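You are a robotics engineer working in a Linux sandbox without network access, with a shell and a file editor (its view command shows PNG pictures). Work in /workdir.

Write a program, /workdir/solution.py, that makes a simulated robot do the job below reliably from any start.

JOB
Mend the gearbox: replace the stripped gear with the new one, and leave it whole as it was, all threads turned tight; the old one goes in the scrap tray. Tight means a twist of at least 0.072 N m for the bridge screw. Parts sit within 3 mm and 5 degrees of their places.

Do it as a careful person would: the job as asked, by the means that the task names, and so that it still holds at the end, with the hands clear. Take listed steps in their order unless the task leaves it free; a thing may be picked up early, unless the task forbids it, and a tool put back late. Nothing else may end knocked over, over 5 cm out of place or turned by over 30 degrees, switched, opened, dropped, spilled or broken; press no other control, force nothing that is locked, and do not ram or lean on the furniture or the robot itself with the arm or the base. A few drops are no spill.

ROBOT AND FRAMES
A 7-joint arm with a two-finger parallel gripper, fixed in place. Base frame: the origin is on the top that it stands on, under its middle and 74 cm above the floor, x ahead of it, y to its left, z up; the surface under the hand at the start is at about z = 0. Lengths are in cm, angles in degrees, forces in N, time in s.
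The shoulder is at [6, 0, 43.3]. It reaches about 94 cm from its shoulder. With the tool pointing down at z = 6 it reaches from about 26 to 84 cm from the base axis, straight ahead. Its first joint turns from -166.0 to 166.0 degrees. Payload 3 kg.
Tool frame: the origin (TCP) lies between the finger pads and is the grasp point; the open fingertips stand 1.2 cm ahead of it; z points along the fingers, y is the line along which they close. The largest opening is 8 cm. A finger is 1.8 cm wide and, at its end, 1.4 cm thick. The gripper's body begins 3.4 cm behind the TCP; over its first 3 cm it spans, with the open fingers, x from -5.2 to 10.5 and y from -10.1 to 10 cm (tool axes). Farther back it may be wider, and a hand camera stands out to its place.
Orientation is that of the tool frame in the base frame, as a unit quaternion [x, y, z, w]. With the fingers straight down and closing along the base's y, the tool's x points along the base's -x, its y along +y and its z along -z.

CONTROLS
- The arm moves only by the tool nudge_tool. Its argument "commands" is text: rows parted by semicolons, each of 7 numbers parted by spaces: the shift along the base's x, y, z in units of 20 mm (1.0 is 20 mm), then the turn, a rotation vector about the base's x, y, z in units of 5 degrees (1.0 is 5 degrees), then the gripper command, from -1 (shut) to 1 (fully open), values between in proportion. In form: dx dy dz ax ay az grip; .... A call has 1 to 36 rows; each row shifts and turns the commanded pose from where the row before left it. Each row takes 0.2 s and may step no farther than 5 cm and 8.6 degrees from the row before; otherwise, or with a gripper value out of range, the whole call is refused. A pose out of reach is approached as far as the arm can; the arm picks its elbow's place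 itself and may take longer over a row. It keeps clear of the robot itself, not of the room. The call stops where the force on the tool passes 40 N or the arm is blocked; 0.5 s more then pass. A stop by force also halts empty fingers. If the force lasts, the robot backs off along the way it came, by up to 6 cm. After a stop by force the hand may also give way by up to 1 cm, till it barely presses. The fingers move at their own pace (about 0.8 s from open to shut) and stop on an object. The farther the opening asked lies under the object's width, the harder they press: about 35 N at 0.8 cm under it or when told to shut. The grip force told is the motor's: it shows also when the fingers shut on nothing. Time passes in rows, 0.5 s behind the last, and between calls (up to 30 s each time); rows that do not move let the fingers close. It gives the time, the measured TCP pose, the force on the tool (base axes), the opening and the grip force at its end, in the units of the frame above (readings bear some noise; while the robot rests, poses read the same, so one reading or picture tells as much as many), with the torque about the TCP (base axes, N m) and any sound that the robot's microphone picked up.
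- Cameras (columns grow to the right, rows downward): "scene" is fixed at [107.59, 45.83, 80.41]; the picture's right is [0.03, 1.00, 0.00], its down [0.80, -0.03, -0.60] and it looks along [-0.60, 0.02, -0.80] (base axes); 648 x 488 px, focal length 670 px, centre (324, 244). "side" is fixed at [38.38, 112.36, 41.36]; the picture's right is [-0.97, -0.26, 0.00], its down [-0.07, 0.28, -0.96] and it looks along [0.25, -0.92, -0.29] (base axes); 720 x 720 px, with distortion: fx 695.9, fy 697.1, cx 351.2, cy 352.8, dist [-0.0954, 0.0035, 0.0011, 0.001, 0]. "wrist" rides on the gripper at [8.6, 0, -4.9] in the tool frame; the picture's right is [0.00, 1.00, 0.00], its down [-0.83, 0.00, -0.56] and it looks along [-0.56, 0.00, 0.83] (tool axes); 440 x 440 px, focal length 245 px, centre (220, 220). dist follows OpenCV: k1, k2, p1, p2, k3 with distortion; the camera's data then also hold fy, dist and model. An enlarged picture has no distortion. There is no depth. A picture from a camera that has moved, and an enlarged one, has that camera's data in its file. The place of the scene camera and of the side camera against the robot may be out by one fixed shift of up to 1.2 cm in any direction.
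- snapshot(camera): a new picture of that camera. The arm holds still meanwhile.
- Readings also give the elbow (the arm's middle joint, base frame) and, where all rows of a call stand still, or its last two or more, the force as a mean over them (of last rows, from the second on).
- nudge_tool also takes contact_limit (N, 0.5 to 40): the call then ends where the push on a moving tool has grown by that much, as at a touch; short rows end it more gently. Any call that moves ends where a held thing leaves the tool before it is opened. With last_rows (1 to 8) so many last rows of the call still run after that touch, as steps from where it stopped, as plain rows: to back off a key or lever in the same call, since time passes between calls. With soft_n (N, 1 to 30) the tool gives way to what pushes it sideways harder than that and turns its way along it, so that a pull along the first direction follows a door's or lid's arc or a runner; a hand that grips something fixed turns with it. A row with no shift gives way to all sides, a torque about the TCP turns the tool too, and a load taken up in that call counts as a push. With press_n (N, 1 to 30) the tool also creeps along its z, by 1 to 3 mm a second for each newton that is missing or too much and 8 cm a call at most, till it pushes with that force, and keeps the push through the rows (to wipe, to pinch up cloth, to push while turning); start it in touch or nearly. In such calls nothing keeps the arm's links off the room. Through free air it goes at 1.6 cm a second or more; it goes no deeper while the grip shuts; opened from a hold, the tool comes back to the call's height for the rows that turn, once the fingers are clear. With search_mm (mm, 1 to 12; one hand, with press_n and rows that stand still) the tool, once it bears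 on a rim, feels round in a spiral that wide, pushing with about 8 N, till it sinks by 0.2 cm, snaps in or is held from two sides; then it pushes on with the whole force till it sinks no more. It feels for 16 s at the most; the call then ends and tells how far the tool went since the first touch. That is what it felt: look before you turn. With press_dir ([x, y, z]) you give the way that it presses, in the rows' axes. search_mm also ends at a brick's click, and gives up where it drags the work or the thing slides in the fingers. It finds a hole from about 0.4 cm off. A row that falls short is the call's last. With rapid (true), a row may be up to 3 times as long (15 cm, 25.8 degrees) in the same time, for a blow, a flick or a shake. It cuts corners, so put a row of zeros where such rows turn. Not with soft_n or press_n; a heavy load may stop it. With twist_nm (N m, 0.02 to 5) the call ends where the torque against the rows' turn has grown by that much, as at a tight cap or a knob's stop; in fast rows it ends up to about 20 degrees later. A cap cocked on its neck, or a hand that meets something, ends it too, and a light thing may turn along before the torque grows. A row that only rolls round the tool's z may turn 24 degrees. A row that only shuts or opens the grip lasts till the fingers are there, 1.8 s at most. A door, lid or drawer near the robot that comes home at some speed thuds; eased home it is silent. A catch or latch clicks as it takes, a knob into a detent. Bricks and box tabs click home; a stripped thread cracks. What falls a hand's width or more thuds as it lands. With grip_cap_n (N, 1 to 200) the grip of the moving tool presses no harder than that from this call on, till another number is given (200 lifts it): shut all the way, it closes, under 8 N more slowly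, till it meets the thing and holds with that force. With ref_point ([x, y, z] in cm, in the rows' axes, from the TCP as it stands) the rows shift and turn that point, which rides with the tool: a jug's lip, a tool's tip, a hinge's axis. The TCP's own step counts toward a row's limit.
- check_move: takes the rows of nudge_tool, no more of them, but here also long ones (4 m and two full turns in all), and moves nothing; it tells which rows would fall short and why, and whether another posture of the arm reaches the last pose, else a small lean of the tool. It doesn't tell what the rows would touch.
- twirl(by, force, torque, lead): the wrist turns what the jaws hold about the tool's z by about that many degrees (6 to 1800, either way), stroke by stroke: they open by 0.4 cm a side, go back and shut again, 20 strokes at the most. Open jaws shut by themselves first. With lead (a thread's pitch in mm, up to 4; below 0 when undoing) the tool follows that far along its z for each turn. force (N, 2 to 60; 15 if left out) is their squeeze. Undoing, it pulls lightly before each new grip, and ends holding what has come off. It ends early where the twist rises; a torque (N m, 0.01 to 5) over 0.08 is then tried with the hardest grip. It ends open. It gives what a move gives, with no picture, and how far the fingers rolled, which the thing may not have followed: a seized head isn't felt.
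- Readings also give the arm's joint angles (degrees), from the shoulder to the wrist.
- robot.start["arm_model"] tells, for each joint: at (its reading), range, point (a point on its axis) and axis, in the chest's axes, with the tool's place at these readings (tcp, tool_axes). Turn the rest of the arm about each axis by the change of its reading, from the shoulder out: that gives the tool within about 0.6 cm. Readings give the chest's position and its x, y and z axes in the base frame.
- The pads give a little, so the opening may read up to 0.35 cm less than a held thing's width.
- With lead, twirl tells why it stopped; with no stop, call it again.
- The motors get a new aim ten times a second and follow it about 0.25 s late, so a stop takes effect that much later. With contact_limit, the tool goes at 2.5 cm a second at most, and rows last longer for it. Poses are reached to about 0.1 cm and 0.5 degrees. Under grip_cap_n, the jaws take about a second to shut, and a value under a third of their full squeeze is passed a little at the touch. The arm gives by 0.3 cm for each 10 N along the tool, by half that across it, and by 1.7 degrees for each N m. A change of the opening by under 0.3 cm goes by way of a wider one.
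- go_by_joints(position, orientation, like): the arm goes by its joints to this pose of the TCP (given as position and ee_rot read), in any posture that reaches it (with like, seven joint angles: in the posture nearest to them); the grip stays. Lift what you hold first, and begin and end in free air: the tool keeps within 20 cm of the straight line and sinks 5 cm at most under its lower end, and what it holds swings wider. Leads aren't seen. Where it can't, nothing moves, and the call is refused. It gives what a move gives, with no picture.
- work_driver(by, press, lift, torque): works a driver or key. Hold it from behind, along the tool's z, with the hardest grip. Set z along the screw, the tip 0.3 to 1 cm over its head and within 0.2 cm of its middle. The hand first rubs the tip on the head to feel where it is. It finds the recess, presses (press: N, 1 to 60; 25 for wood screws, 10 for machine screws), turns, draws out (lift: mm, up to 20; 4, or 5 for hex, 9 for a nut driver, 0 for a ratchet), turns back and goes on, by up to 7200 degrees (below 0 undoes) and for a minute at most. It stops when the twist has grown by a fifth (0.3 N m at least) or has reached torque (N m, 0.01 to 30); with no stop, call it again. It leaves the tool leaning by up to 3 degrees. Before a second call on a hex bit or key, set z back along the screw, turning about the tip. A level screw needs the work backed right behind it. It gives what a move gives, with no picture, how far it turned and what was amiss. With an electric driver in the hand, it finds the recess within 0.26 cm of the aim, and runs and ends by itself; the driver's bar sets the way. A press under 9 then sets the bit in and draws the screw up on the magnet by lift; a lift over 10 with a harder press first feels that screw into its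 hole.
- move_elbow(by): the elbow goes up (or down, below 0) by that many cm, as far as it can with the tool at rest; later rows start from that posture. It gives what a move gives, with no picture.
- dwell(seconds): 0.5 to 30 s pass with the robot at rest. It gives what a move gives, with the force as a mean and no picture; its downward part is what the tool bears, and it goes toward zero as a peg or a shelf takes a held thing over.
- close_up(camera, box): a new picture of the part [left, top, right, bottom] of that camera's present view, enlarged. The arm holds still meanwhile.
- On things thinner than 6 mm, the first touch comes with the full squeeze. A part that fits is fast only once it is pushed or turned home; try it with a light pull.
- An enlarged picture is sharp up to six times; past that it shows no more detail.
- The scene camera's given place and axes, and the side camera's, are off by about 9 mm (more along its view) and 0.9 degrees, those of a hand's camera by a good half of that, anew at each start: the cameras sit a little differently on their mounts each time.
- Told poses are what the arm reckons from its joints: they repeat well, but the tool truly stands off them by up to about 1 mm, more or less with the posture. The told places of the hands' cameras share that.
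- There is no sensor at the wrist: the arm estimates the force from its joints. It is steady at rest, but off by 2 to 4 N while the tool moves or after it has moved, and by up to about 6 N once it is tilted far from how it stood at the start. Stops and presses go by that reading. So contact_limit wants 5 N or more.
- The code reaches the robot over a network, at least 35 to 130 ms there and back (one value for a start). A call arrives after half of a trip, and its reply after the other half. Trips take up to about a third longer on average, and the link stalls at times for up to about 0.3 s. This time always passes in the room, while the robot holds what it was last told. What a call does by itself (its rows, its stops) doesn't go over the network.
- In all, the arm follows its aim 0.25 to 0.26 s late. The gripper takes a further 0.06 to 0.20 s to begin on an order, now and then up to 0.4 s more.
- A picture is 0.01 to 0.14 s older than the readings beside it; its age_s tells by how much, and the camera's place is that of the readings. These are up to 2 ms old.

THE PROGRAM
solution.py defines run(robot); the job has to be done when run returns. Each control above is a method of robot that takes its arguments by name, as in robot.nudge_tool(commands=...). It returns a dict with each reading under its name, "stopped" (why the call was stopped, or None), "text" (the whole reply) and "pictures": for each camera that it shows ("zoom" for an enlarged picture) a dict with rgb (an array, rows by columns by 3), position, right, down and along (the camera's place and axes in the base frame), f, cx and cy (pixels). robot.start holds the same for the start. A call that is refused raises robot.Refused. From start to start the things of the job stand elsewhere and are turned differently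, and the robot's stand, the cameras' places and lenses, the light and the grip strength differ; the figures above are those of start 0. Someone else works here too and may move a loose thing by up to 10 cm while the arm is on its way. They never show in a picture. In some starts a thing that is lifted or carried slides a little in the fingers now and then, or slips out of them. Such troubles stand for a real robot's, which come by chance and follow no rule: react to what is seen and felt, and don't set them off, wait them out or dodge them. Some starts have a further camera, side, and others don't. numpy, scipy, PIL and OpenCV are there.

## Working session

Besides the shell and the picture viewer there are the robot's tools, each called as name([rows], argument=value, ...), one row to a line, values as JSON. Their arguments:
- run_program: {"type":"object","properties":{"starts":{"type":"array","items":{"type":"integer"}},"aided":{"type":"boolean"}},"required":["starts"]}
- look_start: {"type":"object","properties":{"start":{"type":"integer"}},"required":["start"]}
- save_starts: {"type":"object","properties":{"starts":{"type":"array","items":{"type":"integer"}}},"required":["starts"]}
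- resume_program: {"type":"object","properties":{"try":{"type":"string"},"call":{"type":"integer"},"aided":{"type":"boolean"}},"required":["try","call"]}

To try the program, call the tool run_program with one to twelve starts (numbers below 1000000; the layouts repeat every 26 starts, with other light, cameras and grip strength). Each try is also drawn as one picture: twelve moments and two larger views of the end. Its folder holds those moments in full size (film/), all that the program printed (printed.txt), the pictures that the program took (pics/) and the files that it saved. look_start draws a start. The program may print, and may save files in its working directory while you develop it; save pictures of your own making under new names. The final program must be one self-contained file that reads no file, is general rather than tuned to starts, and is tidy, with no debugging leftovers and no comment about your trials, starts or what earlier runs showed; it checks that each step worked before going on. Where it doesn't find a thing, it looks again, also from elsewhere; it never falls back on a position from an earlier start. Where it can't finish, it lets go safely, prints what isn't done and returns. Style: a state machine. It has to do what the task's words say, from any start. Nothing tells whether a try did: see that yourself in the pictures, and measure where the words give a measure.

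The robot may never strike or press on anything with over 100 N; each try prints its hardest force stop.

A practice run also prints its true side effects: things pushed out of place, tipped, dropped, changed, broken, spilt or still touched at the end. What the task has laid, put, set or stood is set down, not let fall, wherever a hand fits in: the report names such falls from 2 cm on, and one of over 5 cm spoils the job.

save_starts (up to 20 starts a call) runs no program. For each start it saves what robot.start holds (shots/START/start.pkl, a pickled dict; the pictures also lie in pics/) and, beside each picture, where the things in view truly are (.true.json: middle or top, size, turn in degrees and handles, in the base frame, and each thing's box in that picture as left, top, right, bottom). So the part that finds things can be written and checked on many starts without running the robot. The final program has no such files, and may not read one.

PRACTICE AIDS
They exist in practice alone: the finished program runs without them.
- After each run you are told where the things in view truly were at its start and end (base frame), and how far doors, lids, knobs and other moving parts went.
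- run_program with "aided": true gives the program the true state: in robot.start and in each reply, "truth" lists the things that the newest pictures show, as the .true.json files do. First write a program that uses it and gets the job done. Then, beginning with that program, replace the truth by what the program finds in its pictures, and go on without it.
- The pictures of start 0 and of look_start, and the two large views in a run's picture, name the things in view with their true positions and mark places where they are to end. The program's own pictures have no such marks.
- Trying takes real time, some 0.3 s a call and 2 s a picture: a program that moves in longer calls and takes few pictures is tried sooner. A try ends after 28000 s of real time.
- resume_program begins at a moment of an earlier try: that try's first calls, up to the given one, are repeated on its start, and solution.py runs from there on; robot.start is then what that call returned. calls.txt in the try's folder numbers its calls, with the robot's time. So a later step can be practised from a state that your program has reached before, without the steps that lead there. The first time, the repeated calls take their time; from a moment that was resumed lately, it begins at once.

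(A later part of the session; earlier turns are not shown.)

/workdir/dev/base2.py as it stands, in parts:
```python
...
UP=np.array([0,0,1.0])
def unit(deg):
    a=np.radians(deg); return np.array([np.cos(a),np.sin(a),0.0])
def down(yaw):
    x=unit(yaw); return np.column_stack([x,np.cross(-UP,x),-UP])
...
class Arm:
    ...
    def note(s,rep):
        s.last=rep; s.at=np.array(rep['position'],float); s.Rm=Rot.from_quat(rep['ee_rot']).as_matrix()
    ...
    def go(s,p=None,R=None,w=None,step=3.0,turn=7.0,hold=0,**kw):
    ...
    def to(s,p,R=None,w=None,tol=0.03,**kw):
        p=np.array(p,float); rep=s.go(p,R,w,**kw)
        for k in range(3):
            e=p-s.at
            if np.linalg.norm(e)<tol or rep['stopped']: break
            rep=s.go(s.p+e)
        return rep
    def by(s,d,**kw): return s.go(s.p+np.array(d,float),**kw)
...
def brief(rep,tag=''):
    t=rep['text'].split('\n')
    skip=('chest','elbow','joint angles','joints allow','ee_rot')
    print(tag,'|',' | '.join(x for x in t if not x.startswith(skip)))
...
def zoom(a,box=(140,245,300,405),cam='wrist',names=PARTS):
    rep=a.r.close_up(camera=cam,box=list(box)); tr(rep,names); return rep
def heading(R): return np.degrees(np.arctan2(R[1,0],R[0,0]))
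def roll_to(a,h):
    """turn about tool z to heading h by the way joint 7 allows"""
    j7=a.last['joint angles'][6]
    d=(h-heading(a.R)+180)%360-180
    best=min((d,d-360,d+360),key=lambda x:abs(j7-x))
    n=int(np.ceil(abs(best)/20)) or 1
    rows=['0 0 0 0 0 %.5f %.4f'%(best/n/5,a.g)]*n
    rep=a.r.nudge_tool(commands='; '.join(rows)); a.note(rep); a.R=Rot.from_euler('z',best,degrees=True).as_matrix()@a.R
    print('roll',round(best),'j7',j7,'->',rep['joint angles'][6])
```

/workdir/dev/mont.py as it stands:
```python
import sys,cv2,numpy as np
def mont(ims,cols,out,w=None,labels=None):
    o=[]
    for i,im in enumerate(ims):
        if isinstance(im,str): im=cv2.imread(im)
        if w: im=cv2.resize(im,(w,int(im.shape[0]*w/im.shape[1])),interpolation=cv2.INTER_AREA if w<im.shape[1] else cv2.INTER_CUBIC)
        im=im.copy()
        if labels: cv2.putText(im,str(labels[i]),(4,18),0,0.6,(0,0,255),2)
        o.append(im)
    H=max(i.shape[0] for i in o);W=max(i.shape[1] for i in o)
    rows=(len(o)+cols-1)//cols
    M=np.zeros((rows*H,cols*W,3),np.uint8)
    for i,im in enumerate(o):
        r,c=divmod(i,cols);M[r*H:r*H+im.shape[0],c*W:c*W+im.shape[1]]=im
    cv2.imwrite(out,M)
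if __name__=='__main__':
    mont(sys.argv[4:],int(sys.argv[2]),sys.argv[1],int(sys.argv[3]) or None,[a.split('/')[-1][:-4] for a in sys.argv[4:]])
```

View /workdir/dev/m1.png

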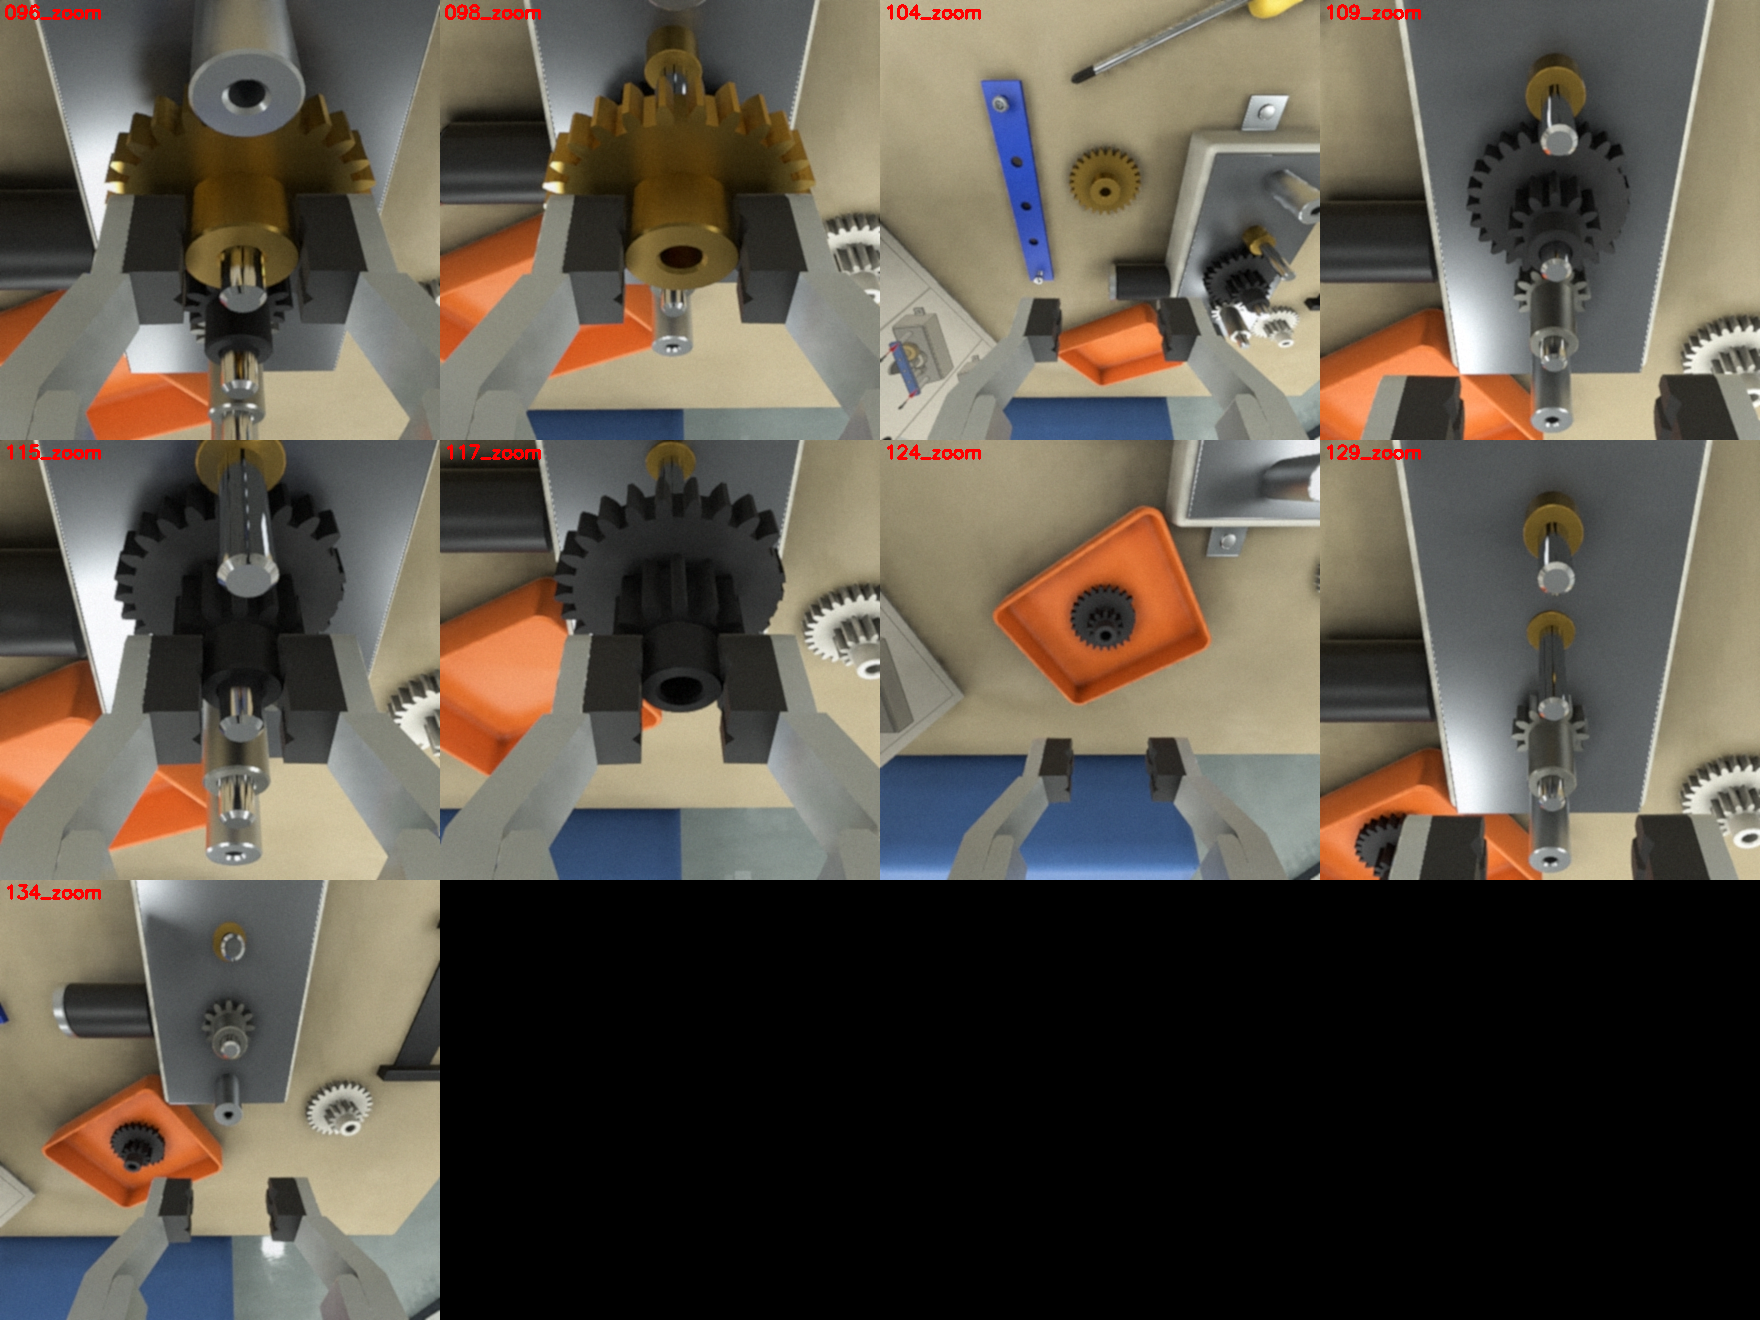

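```bash
cd /workdir; cat >> dev/base2.py <<'E'
def tilted(h,tilt,out):
    """heading h, fingers leaning outward (toward heading out) by tilt"""
    ax=np.cross(unit(out),UP)
    return Rot.from_rotvec(ax*np.radians(tilt)).as_matrix()@down(h)
def can(a,p,R):
    d=np.array(p)-a.p; rv=np.degrees(Rot.from_matrix(R@a.R.T).as_rotvec())
    rep=a.r.check_move(commands=' '.join('%.5f'%v for v in [*(d/2),*(rv/5),a.g]))
    return rep['text']
E
cat dev/base2.py > solution.py; cat >> solution.py <<'E'
def run(robot):
    a=Arm(robot)
    B=np.array([57.28,47.38,0]); u=unit(135); v=unit(45)
    GE=('new gear',)
    N=np.array([73.4,45.5,0]); phi=np.degrees(np.arctan2(N[1],N[0]-6))
    a.go(B+UP*16-u*8); roll_to(a,phi)
    for t in (0,5,10,15,20,25):
        print(t,can(a,N+UP*3.7,tilted(phi,t,phi))[:250])
    t=20; R=tilted(phi,t,phi); print(R[:,2])
    tip=N+UP*(2.3+0.9*np.sin(np.radians(t)))
    P=tip-R[:,2]*1.23
    a.to(P+UP*8,R,w=3.6); zoom(a,(0,0,440,440),names=GE)
    a.to(P); brief(a.last,'at'); print(a.last['joint angles']); zoom(a,(110,200,330,420),names=GE)
    rep=a.go(w=0,hold=5); brief(rep,'grip'); zoom(a,(110,200,330,420),names=GE)
    zoom(a,(0,250,300,550),'side',names=())
    a.by([0,0,3],step=1); zoom(a,(110,200,330,420),names=GE)
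    Q=np.array([72,35,0]); Q=B-u*15+v*4
    a.by(Q-N,step=1.5); zoom(a,(110,200,330,420),names=GE)
    rep=a.by([0,0,-2.3],step=1);rep=a.by([0,0,-1.2],step=0.12,contact_limit=7); brief(rep,'down'); zoom(a,(110,200,330,420),names=GE)
    a.go(w=3.6,hold=3); a.by([0,0,8]); zoom(a,(0,0,440,440),names=GE)
E
```

```text
(no output)
```

resume_program(try="runs/023_start0", call=119, aided=true)

```text
start 0: the program ran to its end; ended at 486 s after 31 calls; force stops 1, the hardest at 40 N; side effects: none; picture: runs/024_start0/film.png
truly, at the start (base frame, cm): steel pinion middle [60.0, 44.7, 5.8], turned 135.0 degrees; new gear middle [73.4, 45.5, 1.6], turned 70.0 degrees; brass gear middle [54.6, 50.1, 6.3], turned 135.0 degrees; bridge plate middle [57.3, 47.4, 7.7], turned 135.0 degrees; bridge screw middle [62.9, 41.8, 7.6], turned 135.0 degrees; bridge screw middle [51.7, 53.0, 7.6], turned 135.0 degrees; stripped gear middle [57.1, 47.2, 5.8], turned 135.0 degrees; scrap top [63.3, 29.6, 0.4], turned 76.0 degrees; leaflet middle [36.4, 15.6, 13.3], turned 150.0 degrees; scrap tray middle [63.3, 29.6, 1.4], turned 76.0 degrees; label roll middle [63.6, -14.1, 13.5], turned 135.0 degrees
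truly, at the end (base frame, cm): steel pinion middle [60.0, 44.7, 5.8], turned 135.0 degrees; new gear middle [73.4, 45.5, 1.6], turned 70.0 degrees; brass gear middle [45.5, 44.2, 1.0], turned 135.0 degrees; bridge plate middle [42.4, 38.2, 0.3], turned 135.0 degrees; bridge screw middle [48.1, 32.6, 0.8], turned 137.0 degrees; bridge screw middle [36.9, 43.7, 0.8], turned -69.0 degrees; stripped gear middle [63.2, 29.4, 2.0], turned 135.0 degrees; scrap top [63.3, 29.6, 0.4], turned 76.0 degrees; scrap tray middle [63.3, 29.6, 1.4], turned 76.0 degrees; cross screwdriver middle [43.1, 57.0, 1.5], turned -112.0 degrees; leaflet middle [36.4, 15.6, 13.3], turned 150.0 degrees
roll -101 j7 76.1 -> 118.6
0 would fall short: row 1 (row 1: joint 7 at its end (1 is at the shoulder); short by 15.4 cm and 0.0 degrees; no clear posture reaches the last pose from here)
5 would fall short: row 1 (row 1: joint 7 at its end (1 is at the shoulder); short by 15.3 cm and 5.0 degrees; no clear posture reaches the last pose from here)
10 would fall short: row 1 (row 1: joint 2, 7 at its end (1 is at the shoulder); short by 13.6 cm and 9.0 degrees; no clear posture reaches the last pose from here)
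15 would fall short: row 1 (row 1: joint 7 at its end (1 is at the shoulder); short by 13.4 cm and 12.0 degrees; another posture of the arm reaches the last pose)
20 would fall short: row 1 (row 1: joint 7 at its end (1 is at the shoulder); short by 9.3 cm and 11.0 degrees; another posture of the arm reaches the last pose)
25 every row is in reach
[ 0.28347319  0.19136543 -0.93969262]
     T new gear [73.4, 45.5, 1.6] 70.0 0 [0.0, 3.1]
   STOP reach
   STOP reach
   STOP reach
   STOP reach
at | time: 474.1 | position: [72.87, 45.46, 7.61] | wrist_force: [-1.4, -0.9, -1.5] | moment: [0.23, -0.19, -0.16] | opening: 3.6 | grip_force: 0.0 | out of reach, approached as far as the arm can: row 1 (row 1: joint 7 at its end (1 is at the shoulder); short by 1.5 cm and 0.0 degrees) | stops so far: 1, the hardest at 40 N
[67.2, 92.2, -62.9, 58.5, 88.0, 47.7, 119.0]
     T new gear [73.4, 45.5, 1.6] 70.0 0 [0.0, 3.1]
grip | time: 476.3 | position: [72.87, 45.46, 7.58] | wrist_force: [-1.6, -1.0, -1.3] | mean force: [-1.52, -0.88, -1.27] | moment: [0.22, -0.19, -0.17] | opening: 0.0 | grip_force: 27.2 | stops so far: 1, the hardest at 40 N
     T new gear [73.4, 45.5, 1.6] 70.0 0 [0.0, 3.1]
     T new gear [73.4, 45.5, 1.6] 70.0 0 [0.0, 3.1]
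     T new gear [73.4, 45.5, 1.6] 70.0 0 [0.0, 3.1]
down | time: 483.3 | position: [70.17, 39.58, 7.13] | wrist_force: [-0.4, -1.3, -0.6] | moment: [0.17, -0.08, -0.12] | opening: 0.0 | grip_force: 26.9 | stops so far: 1, the hardest at 40 N
     T new gear [73.4, 45.5, 1.6] 70.0 0 [0.0, 3.1]
     T new gear [73.4, 45.5, 1.6] 70.0 0 [0.0, 3.1]
```

```bash
cd /workdir; sed -i 's/key=lambda x:abs(j7-x))/key=lambda x:abs(j7-x+45))/' dev/base2.py solution.py; grep -n "j7-x" solution.py
```

```text
55:    best=min((d,d-360,d+360),key=lambda x:abs(j7-x+45))
```

resume_program(try="runs/023_start0", call=119, aided=true)

```text
start 0: the program ran to its end; ended at 487 s after 31 calls; force stops 0; side effects: none; picture: runs/025_start0/film.png
truly, at the start (base frame, cm): steel pinion middle [60.0, 44.7, 5.8], turned 135.0 degrees; new gear middle [73.4, 45.5, 1.6], turned 70.0 degrees; brass gear middle [54.6, 50.1, 6.3], turned 135.0 degrees; bridge plate middle [57.3, 47.4, 7.7], turned 135.0 degrees; bridge screw middle [62.9, 41.8, 7.6], turned 135.0 degrees; bridge screw middle [51.7, 53.0, 7.6], turned 135.0 degrees; stripped gear middle [57.1, 47.2, 5.8], turned 135.0 degrees; scrap top [63.3, 29.6, 0.4], turned 76.0 degrees; leaflet middle [36.4, 15.6, 13.3], turned 150.0 degrees; scrap tray middle [63.3, 29.6, 1.4], turned 76.0 degrees; label roll middle [63.6, -14.1, 13.5], turned 135.0 degrees
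truly, at the end (base frame, cm): steel pinion middle [60.0, 44.7, 5.8], turned 135.0 degrees; new gear middle [70.8, 39.6, 1.6], turned 69.0 degrees; brass gear middle [45.5, 44.2, 1.0], turned 135.0 degrees; bridge plate middle [42.4, 38.2, 0.3], turned 135.0 degrees; bridge screw middle [48.1, 32.6, 0.8], turned 137.0 degrees; bridge screw middle [36.9, 43.7, 0.8], turned -69.0 degrees; stripped gear middle [63.2, 29.4, 2.0], turned 135.0 degrees; scrap top [63.3, 29.6, 0.4], turned 76.0 degrees; scrap tray middle [63.3, 29.6, 1.4], turned 76.0 degrees; cross screwdriver middle [43.1, 57.0, 1.5], turned -112.0 degrees; leaflet middle [36.4, 15.6, 13.3], turned 150.0 degrees
roll 259 j7 76.1 -> -157.3
0 would fall short: row 1 (row 1: the arm is stretched; short by 3.8 cm and 0.0 degrees; no clear posture reaches the last pose from here)
5 would fall short: row 1 (row 1: the arm is stretched; short by 2.1 cm and 1.0 degrees; no clear posture reaches the last pose from here)
10 every row is in reach
15 every row is in reach
20 every row is in reach
25 every row is in reach
[ 0.28347319  0.19136543 -0.93969262]
     T new gear [73.4, 45.5, 1.6] 70.0 0 [0.0, 3.1]
at | time: 475.5 | position: [73.09, 45.28, 3.73] | wrist_force: [-1.0, -0.9, -0.4] | moment: [0.14, -0.19, -0.1] | opening: 3.6 | grip_force: 0.0 | stops so far: 1, the hardest at 40 N
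[17.1, 83.6, 28.8, 53.4, -47.0, 31.7, -160.1]
     T new gear [73.4, 45.5, 1.6] 70.0 0 [0.0, 3.1]
grip | time: 477.7 | position: [73.07, 45.29, 3.7] | wrist_force: [-1.1, -0.9, -0.4] | mean force: [-1.23, -0.81, -0.37] | moment: [0.15, -0.21, -0.1] | opening: 1.46 | grip_force: 34.8 | stops so far: 1, the hardest at 40 N
     T new gear [73.4, 45.5, 1.6] 69.0 0 [0.0, 3.1]
     T new gear [73.5, 45.4, 4.6] 69.0 0 [3.0, 6.1]
     T new gear [70.8, 39.6, 4.6] 69.0 0 [3.0, 6.2]
   STOP stopped in row 11: the force on the tool changed by as much as was asked; the commanded pose now lies on the row's line, as far along as the tool got
down | time: 484.7 | position: [70.45, 39.38, 3.68] | wrist_force: [-0.6, -1.4, 0.4] | moment: [0.21, -0.05, -0.11] | opening: 1.46 | grip_force: 34.6 | stops so far: 1, the hardest at 40 N | stopped in row 11: the force on the tool changed by as much as was asked; the commanded pose now lies on the row's line, as far along as the tool got
     T new gear [70.8, 39.6, 1.6] 69.0 0 [0.0, 3.1]
     T new gear [70.8, 39.6, 1.6] 69.0 0 [0.0, 3.1]
```

```bash
cd /workdir; tail -2 runs/025_start0/calls.txt; P=runs/025_start0/pics; python3 dev/mont.py dev/m1.png 4 440 $(ls $P/*zoom.png | tail -8)
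```

```text
149 487.4 s nudge_tool
150 487.5 s close_up
```

View /workdir/dev/m1.png

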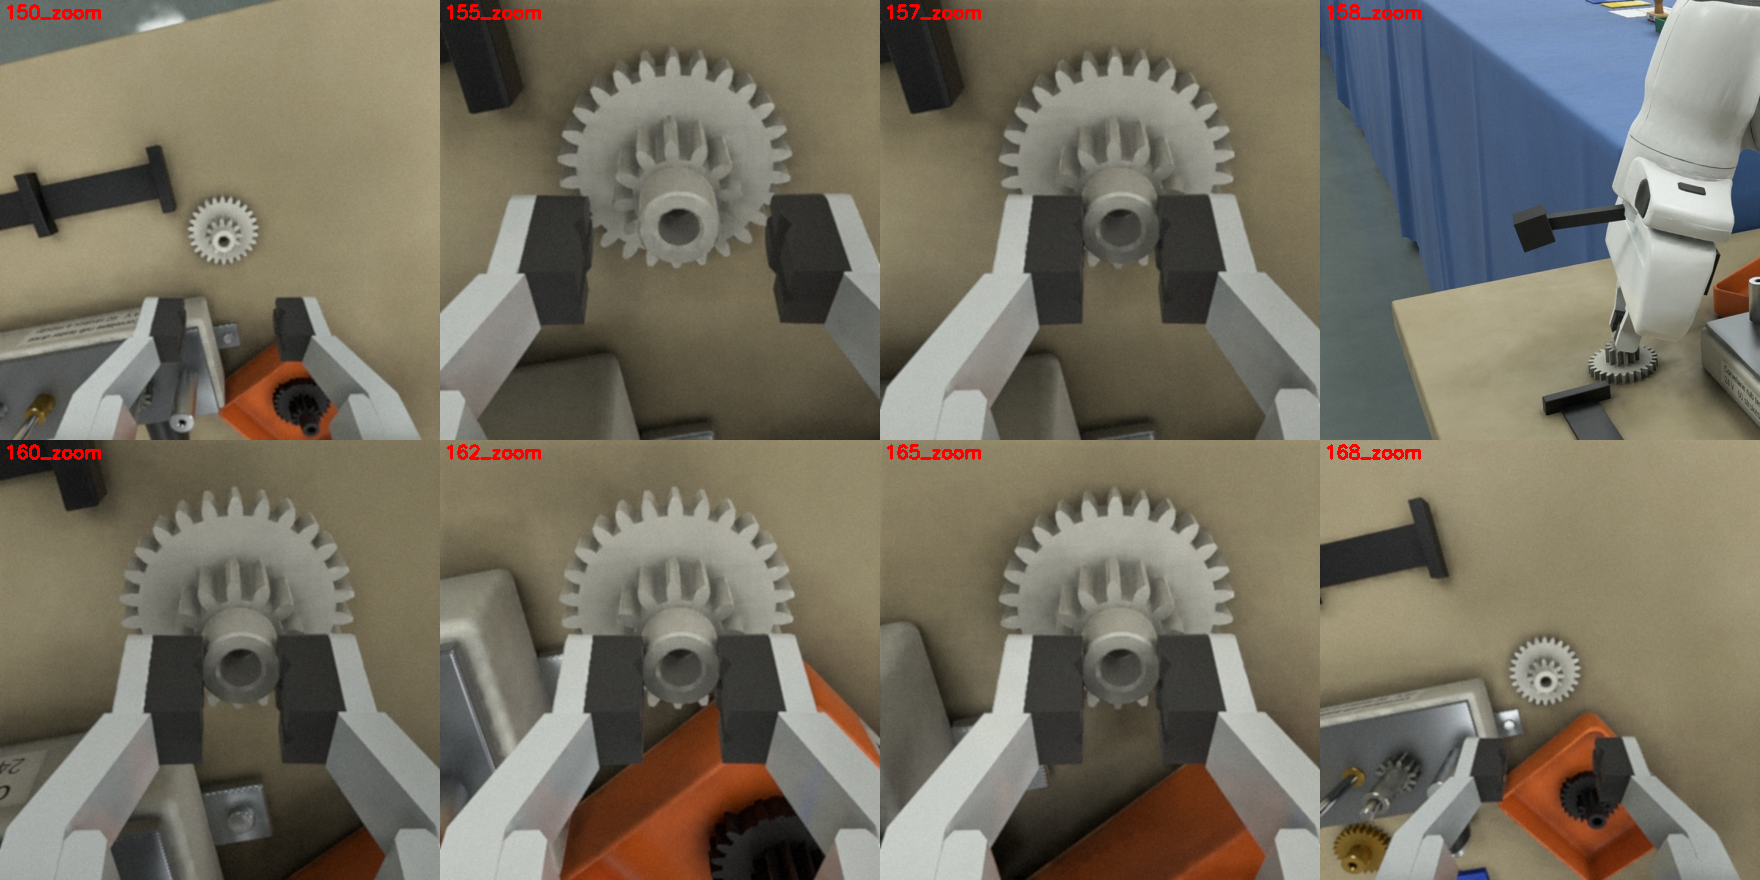

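```bash
cd /workdir; cat >> dev/base2.py <<'E'
def Rz(d): return Rot.from_euler('z',d,degrees=True).as_matrix()
def swing(a,d):
    n=int(np.ceil(abs(d)/8)) or 1
    for k in range(0,n,30):
        m=min(30,n-k)
        rep=a.r.nudge_tool(commands='; '.join(['0 0 0 0 0 %.5f %.4f'%(d/n/5,a.g)]*m)); a.note(rep)
    a.R=Rz(d)@a.R; print('swing',d,rep['joint angles'],'reach' in rep['text'])
def sink(a,z,tag,lim=7):
    for k in range(4):
        rep=a.go([*a.p[:2],z],step=0.15,contact_limit=lim); brief(rep,tag)
        if not rep['stopped']: break
        rep=a.by([0,0,-0.2],hold=3); brief(rep,'   probe')
        if rep['wrist_force'][2]>3: break
E
cat dev/base2.py > solution.py; cat >> solution.py <<'E'
def run(robot):
    a=Arm(robot)
    B=np.array([57.28,47.38,0]); u=unit(135); v=unit(45)
    GE=('new gear','steel pinion','brass gear')
    N=np.array([70.8,39.6,0]); phi=np.degrees(np.arctan2(N[1],N[0]-6))
    t=15; R=tilted(phi,t,phi)
    tip=N+UP*(2.3+0.9*np.sin(np.radians(t)))
    P=tip-R[:,2]*1.23
    a.to(P+UP*3,R,w=3.6); a.to(P)
    rep=a.go(w=0,hold=5); brief(rep,'grip')
    off=a.Rm.T@(N-a.at)
    a.by([0,0,10],step=2); a.go(B+UP*13.7); swing(a,-114)
    goal=B+UP*8.6-a.R@off
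    a.to(goal); zoom(a,(110,170,330,390),names=GE); zoom(a,(200,280,380,460),'side',names=())
    sink(a,goal[2]-4.6,'insert new'); zoom(a,(110,170,330,390),names=GE)
    a.go(w=2.6,hold=3); a.by([0,0,8]); zoom(a,(110,110,330,330),names=GE)
    a.go(R=down(heading(a.R))); roll_to(a,135)
    Q=np.array([45.5,44.2,0])
    a.go(Q+UP*15,w=4); a.to(Q+UP*2.2); rep=a.go(w=0,hold=5); brief(rep,'grip brass'); off=a.Rm.T@(Q-a.at)
    a.by([0,0,10],step=2)
    goal=B+3.8*u+UP*8.6-a.R@off
    a.go(goal+UP*1);a.to(goal); zoom(a,(110,170,330,390),names=GE)
    sink(a,goal[2]-3.5,'insert brass'); zoom(a,(110,170,330,390),names=GE)
    a.go(w=3.4,hold=3); a.by([0,0,6]); zoom(a,(110,110,330,330),names=GE)
    Q=np.array([42.4,38.2,0])
    a.go(Q+UP*13,w=4); a.to(Q+UP*1.33); rep=a.go(w=0,hold=5); brief(rep,'grip bridge'); off=a.Rm.T@(Q-a.at)
    a.by([0,0,10],step=1.5)
    goal=B+UP*8.6-a.R@off
    a.go(goal+UP*1,step=2);a.to(goal); zoom(a,(0,0,440,440))
    sink(a,goal[2]-1.4,'insert bridge'); zoom(a,(0,0,440,440))
    a.go(w=3.4,hold=3); a.by([0,0,6]); zoom(a,(0,0,440,440))
E
```

```text
(no output)
```

resume_program(try="runs/025_start0", call=150, aided=true)

```text
start 0: the program ran to its end; ended at 561 s after 57 calls; force stops 1, the hardest at 40 N; side effects: none; picture: runs/026_start0/film.png
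truly, at the start (base frame, cm): steel pinion middle [60.0, 44.7, 5.8], turned 135.0 degrees; new gear middle [73.4, 45.5, 1.6], turned 70.0 degrees; brass gear middle [54.6, 50.1, 6.3], turned 135.0 degrees; bridge plate middle [57.3, 47.4, 7.7], turned 135.0 degrees; bridge screw middle [62.9, 41.8, 7.6], turned 135.0 degrees; bridge screw middle [51.7, 53.0, 7.6], turned 135.0 degrees; stripped gear middle [57.1, 47.2, 5.8], turned 135.0 degrees; scrap top [63.3, 29.6, 0.4], turned 76.0 degrees; leaflet middle [36.4, 15.6, 13.3], turned 150.0 degrees; scrap tray middle [63.3, 29.6, 1.4], turned 76.0 degrees; label roll middle [63.6, -14.1, 13.5], turned 135.0 degrees
truly, at the end (base frame, cm): steel pinion middle [60.0, 44.7, 5.8], turned 135.0 degrees; new gear middle [57.3, 47.4, 5.8], turned -45.0 degrees; brass gear middle [54.6, 50.1, 6.3], turned 135.0 degrees; bridge plate middle [57.3, 47.4, 7.7], turned 135.0 degrees; bridge screw middle [62.9, 41.8, 8.1], turned 137.0 degrees; bridge screw middle [51.7, 53.0, 8.1], turned -69.0 degrees; stripped gear middle [63.2, 29.4, 2.0], turned 135.0 degrees; scrap top [63.3, 29.6, 0.4], turned 76.0 degrees; cross screwdriver middle [43.1, 57.0, 1.5], turned -112.0 degrees; scrap tray middle [63.3, 29.6, 1.4], turned 76.0 degrees; leaflet middle [36.4, 15.6, 13.3], turned 150.0 degrees
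rass | time: 538.6 | position: [54.6, 50.08, 7.46] | wrist_force: [-0.4, -0.9, 0.0] | moment: [0.03, 0.06, 0.0] | opening: 2.16 | grip_force: 35.5 | stops so far: 2, the hardest at 40 N | stopped in row 24: the force on the tool changed by as much as was asked; the commanded pose now lies on the row's line, as far along as the tool got
   probe | time: 540.0 | position: [54.57, 50.08, 7.46] | wrist_force: [0.1, 0.3, 3.7] | mean force: [0.57, -0.07, 3.13] | moment: [0.01, 0.08, -0.03] | opening: 2.16 | grip_force: 35.1 | stops so far: 2, the hardest at 40 N
     T steel pinion [60.0, 44.7, 5.8] 135.0 0 [4.2, 7.3]
     T new gear [57.3, 47.4, 5.8] -45.0 0 [4.2, 7.3]
     T brass gear [54.6, 50.1, 6.3] 135.0 0 [5.3, 7.3]
     T steel pinion [60.0, 44.7, 5.8] 135.0 0 [4.2, 7.3]
     T new gear [57.3, 47.4, 5.8] -45.0 0 [4.2, 7.3]
     T brass gear [54.6, 50.1, 6.3] 135.0 0 [5.3, 7.3]
grip bridge | time: 548.6 | position: [42.41, 38.16, 1.34] | wrist_force: [-0.6, 0.4, -0.4] | mean force: [0.0, 0.44, 0.07] | moment: [-0.1, -0.09, 0.02] | opening: 2.35 | grip_force: 35.0 | stops so far: 2, the hardest at 40 N
     T steel pinion [60.0, 44.7, 5.8] 135.0 0 [4.2, 7.3]
     T new gear [57.3, 47.4, 5.8] -45.0 0 [4.2, 7.3]
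     T brass gear [54.6, 50.1, 6.3] 135.0 0 [5.3, 7.3]
     T bridge plate [57.2, 47.4, 8.9] 135.0 0 [8.6, 9.2]
     T bridge screw [62.9, 41.8, 8.9] 137.0 0 [8.1, 9.6]
     T bridge screw [51.8, 53.0, 8.9] -69.0 0 [8.1, 9.6]
     T stripped gear [63.2, 29.4, 2.0] 135.0 0 [0.4, 3.5]
insert bridge | time: 558.4 | position: [57.29, 47.35, 8.71] | wrist_force: [0.1, -0.8, 3.6] | moment: [0.06, -0.03, 0.08] | opening: 2.35 | grip_force: 35.2 | stops so far: 2, the hardest at 40 N
     T steel pinion [60.0, 44.7, 5.8] 135.0 0 [4.2, 7.3]
     T new gear [57.3, 47.4, 5.8] -45.0 0 [4.2, 7.3]
     T brass gear [54.6, 50.1, 6.3] 135.0 0 [5.3, 7.3]
     T bridge plate [57.2, 47.4, 7.7] 135.0 0 [7.4, 8.0]
     T bridge screw [62.9, 41.8, 8.1] 137.0 0 [7.3, 8.9]
     T bridge screw [51.7, 53.0, 8.1] -69.0 0 [7.3, 8.9]
     T stripped gear [63.2, 29.4, 2.0] 135.0 0 [0.4, 3.5]
     T steel pinion [60.0, 44.7, 5.8] 135.0 0 [4.2, 7.3]
     T new gear [57.3, 47.4, 5.8] -45.0 0 [4.2, 7.3]
     T brass gear [54.6, 50.1, 6.3] 135.0 0 [5.3, 7.3]
     T bridge plate [57.3, 47.4, 7.7] 135.0 0 [7.4, 8.0]
     T bridge screw [62.9, 41.8, 8.1] 137.0 0 [7.3, 8.9]
     T bridge screw [51.7, 53.0, 8.1] -69.0 0 [7.3, 8.9]
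     T stripped gear [63.2, 29.4, 2.0] 135.0 0 [0.4, 3.5]
```

```bash
cd /workdir; R=$(ls -d runs/* | tail -1); cut -c1-250 $R/printed.txt; tail -1 $R/calls.txt; python3 dev/mont.py dev/m1.png 4 440 $(ls $R/pics/*zoom.png | tail -10)
```

```text
grip | time: 496.0 | position: [70.57, 39.43, 3.68] | wrist_force: [0.0, -0.1, -0.1] | mean force: [-0.08, -0.03, -0.09] | moment: [0.02, -0.08, -0.08] | opening: 1.48 | grip_force: 35.1 | stops so far: 1, the hardest at 40 N
swing -114 [37.0, 54.8, 11.0, 77.9, -24.5, 59.2, -39.1] False
     T steel pinion [60.0, 44.7, 5.8] 135.0 0 [4.2, 7.3]
     T new gear [57.3, 47.4, 10.2] -45.0 0 [8.6, 11.7]
     T brass gear [45.5, 44.2, 1.0] 135.0 0 [0.0, 2.0]
   STOP stopped in row 31: the force on the tool changed by as much as was asked; the commanded pose now lies on the row's line, as far along as the tool got
insert new | time: 513.3 | position: [57.25, 47.68, 7.86] | wrist_force: [-0.3, -0.1, 1.3] | moment: [-0.09, -0.15, -0.07] | opening: 1.47 | grip_force: 34.9 | stops so far: 1, the hardest at 40 N | stopped in row 31: the force on the tool changed by
   probe | time: 514.6 | position: [57.25, 47.68, 7.86] | wrist_force: [-1.8, -1.6, 5.3] | mean force: [-1.9, -1.64, 5.35] | moment: [-0.15, -0.11, -0.1] | opening: 1.47 | grip_force: 35.0 | stops so far: 1, the hardest at 40 N
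     T steel pinion [60.0, 44.7, 5.8] 135.0 0 [4.2, 7.3]
     T new gear [57.3, 47.4, 5.8] -45.0 0 [4.2, 7.3]
     T brass gear [45.5, 44.2, 1.0] 135.0 0 [0.0, 2.0]
     T steel pinion [60.0, 44.7, 5.8] 135.0 0 [4.2, 7.3]
     T new gear [57.3, 47.4, 5.8] -45.0 0 [4.2, 7.3]
     T brass gear [45.5, 44.2, 1.0] 135.0 0 [0.0, 2.0]
roll -143 j7 -44.2 -> 82.8
   STOP stopped in row 5: the force on the tool passed its limit at 40 N (the readings are from after the stop); the commanded pose is now the measured one
grip brass | time: 526.9 | position: [45.47, 44.14, 2.16] | wrist_force: [0.8, -1.0, -0.3] | mean force: [0.82, -0.95, -0.41] | moment: [0.11, 0.08, -0.06] | opening: 2.16 | grip_force: 35.1 | stops so far: 2, the hardest at 40 N
     T steel pinion [60.0, 44.7, 5.8] 135.0 0 [4.2, 7.3]
     T new gear [57.3, 47.4, 5.8] -45.0 0 [4.2, 7.3]
     T brass gear [54.6, 50.0, 9.7] 135.0 0 [8.7, 10.7]
   STOP stopped in row 24: the force on the tool changed by as much as was asked; the commanded pose now lies on the row's line, as far along as the tool got
insert brass | time: 538.6 | position: [54.6, 50.08, 7.46] | wrist_force: [-0.4, -0.9, 0.0] | moment: [0.03, 0.06, 0.0] | opening: 2.16 | grip_force: 35.5 | stops so far: 2, the hardest at 40 N | stopped in row 24: the force on the tool changed by as
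   probe | time: 540.0 | position: [54.57, 50.08, 7.46] | wrist_force: [0.1, 0.3, 3.7] | mean force: [0.57, -0.07, 3.13] | moment: [0.01, 0.08, -0.03] | opening: 2.16 | grip_force: 35.1 | stops so far: 2, the hardest at 40 N
     T steel pinion [60.0, 44.7, 5.8] 135.0 0 [4.2, 7.3]
     T new gear [57.3, 47.4, 5.8] -45.0 0 [4.2, 7.3]
     T brass gear [54.6, 50.1, 6.3] 135.0 0 [5.3, 7.3]
     T steel pinion [60.0, 44.7, 5.8] 135.0 0 [4.2, 7.3]
     T new gear [57.3, 47.4, 5.8] -45.0 0 [4.2, 7.3]
     T brass gear [54.6, 50.1, 6.3] 135.0 0 [5.3, 7.3]
grip bridge | time: 548.6 | position: [42.41, 38.16, 1.34] | wrist_force: [-0.6, 0.4, -0.4] | mean force: [0.0, 0.44, 0.07] | moment: [-0.1, -0.09, 0.02] | opening: 2.35 | grip_force: 35.0 | stops so far: 2, the hardest at 40 N
     T steel pinion [60.0, 44.7, 5.8] 135.0 0 [4.2, 7.3]
     T new gear [57.3, 47.4, 5.8] -45.0 0 [4.2, 7.3]
     T brass gear [54.6, 50.1, 6.3] 135.0 0 [5.3, 7.3]
     T bridge plate [57.2, 47.4, 8.9] 135.0 0 [8.6, 9.2]
     T bridge screw [62.9, 41.8, 8.9] 137.0 0 [8.1, 9.6]
     T bridge screw [51.8, 53.0, 8.9] -69.0 0 [8.1, 9.6]
     T stripped gear [63.2, 29.4, 2.0] 135.0 0 [0.4, 3.5]
insert bridge | time: 558.4 | position: [57.29, 47.35, 8.71] | wrist_force: [0.1, -0.8, 3.6] | moment: [0.06, -0.03, 0.08] | opening: 2.35 | grip_force: 35.2 | stops so far: 2, the hardest at 40 N
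     T steel pinion [60.0, 44.7, 5.8] 135.0 0 [4.2, 7.3]
     T new gear [57.3, 47.4, 5.8] -45.0 0 [4.2, 7.3]
     T brass gear [54.6, 50.1, 6.3] 135.0 0 [5.3, 7.3]
     T bridge plate [57.2, 47.4, 7.7] 135.0 0 [7.4, 8.0]
     T bridge screw [62.9, 41.8, 8.1] 137.0 0 [7.3, 8.9]
     T bridge screw [51.7, 53.0, 8.1] -69.0 0 [7.3, 8.9]
     T stripped gear [63.2, 29.4, 2.0] 135.0 0 [0.4, 3.5]
     T steel pinion [60.0, 44.7, 5.8] 135.0 0 [4.2, 7.3]
     T new gear [57.3, 47.4, 5.8] -45.0 0 [4.2, 7.3]
     T brass gear [54.6, 50.1, 6.3] 135.0 0 [5.3, 7.3]
     T bridge plate [57.3, 47.4, 7.7] 135.0 0 [7.4, 8.0]
     T bridge screw [62.9, 41.8, 8.1] 137.0 0 [7.3, 8.9]
     T bridge screw [51.7, 53.0, 8.1] -69.0 0 [7.3, 8.9]
     T stripped gear [63.2, 29.4, 2.0] 135.0 0 [0.4, 3.5]
207 561.1 s close_up
```

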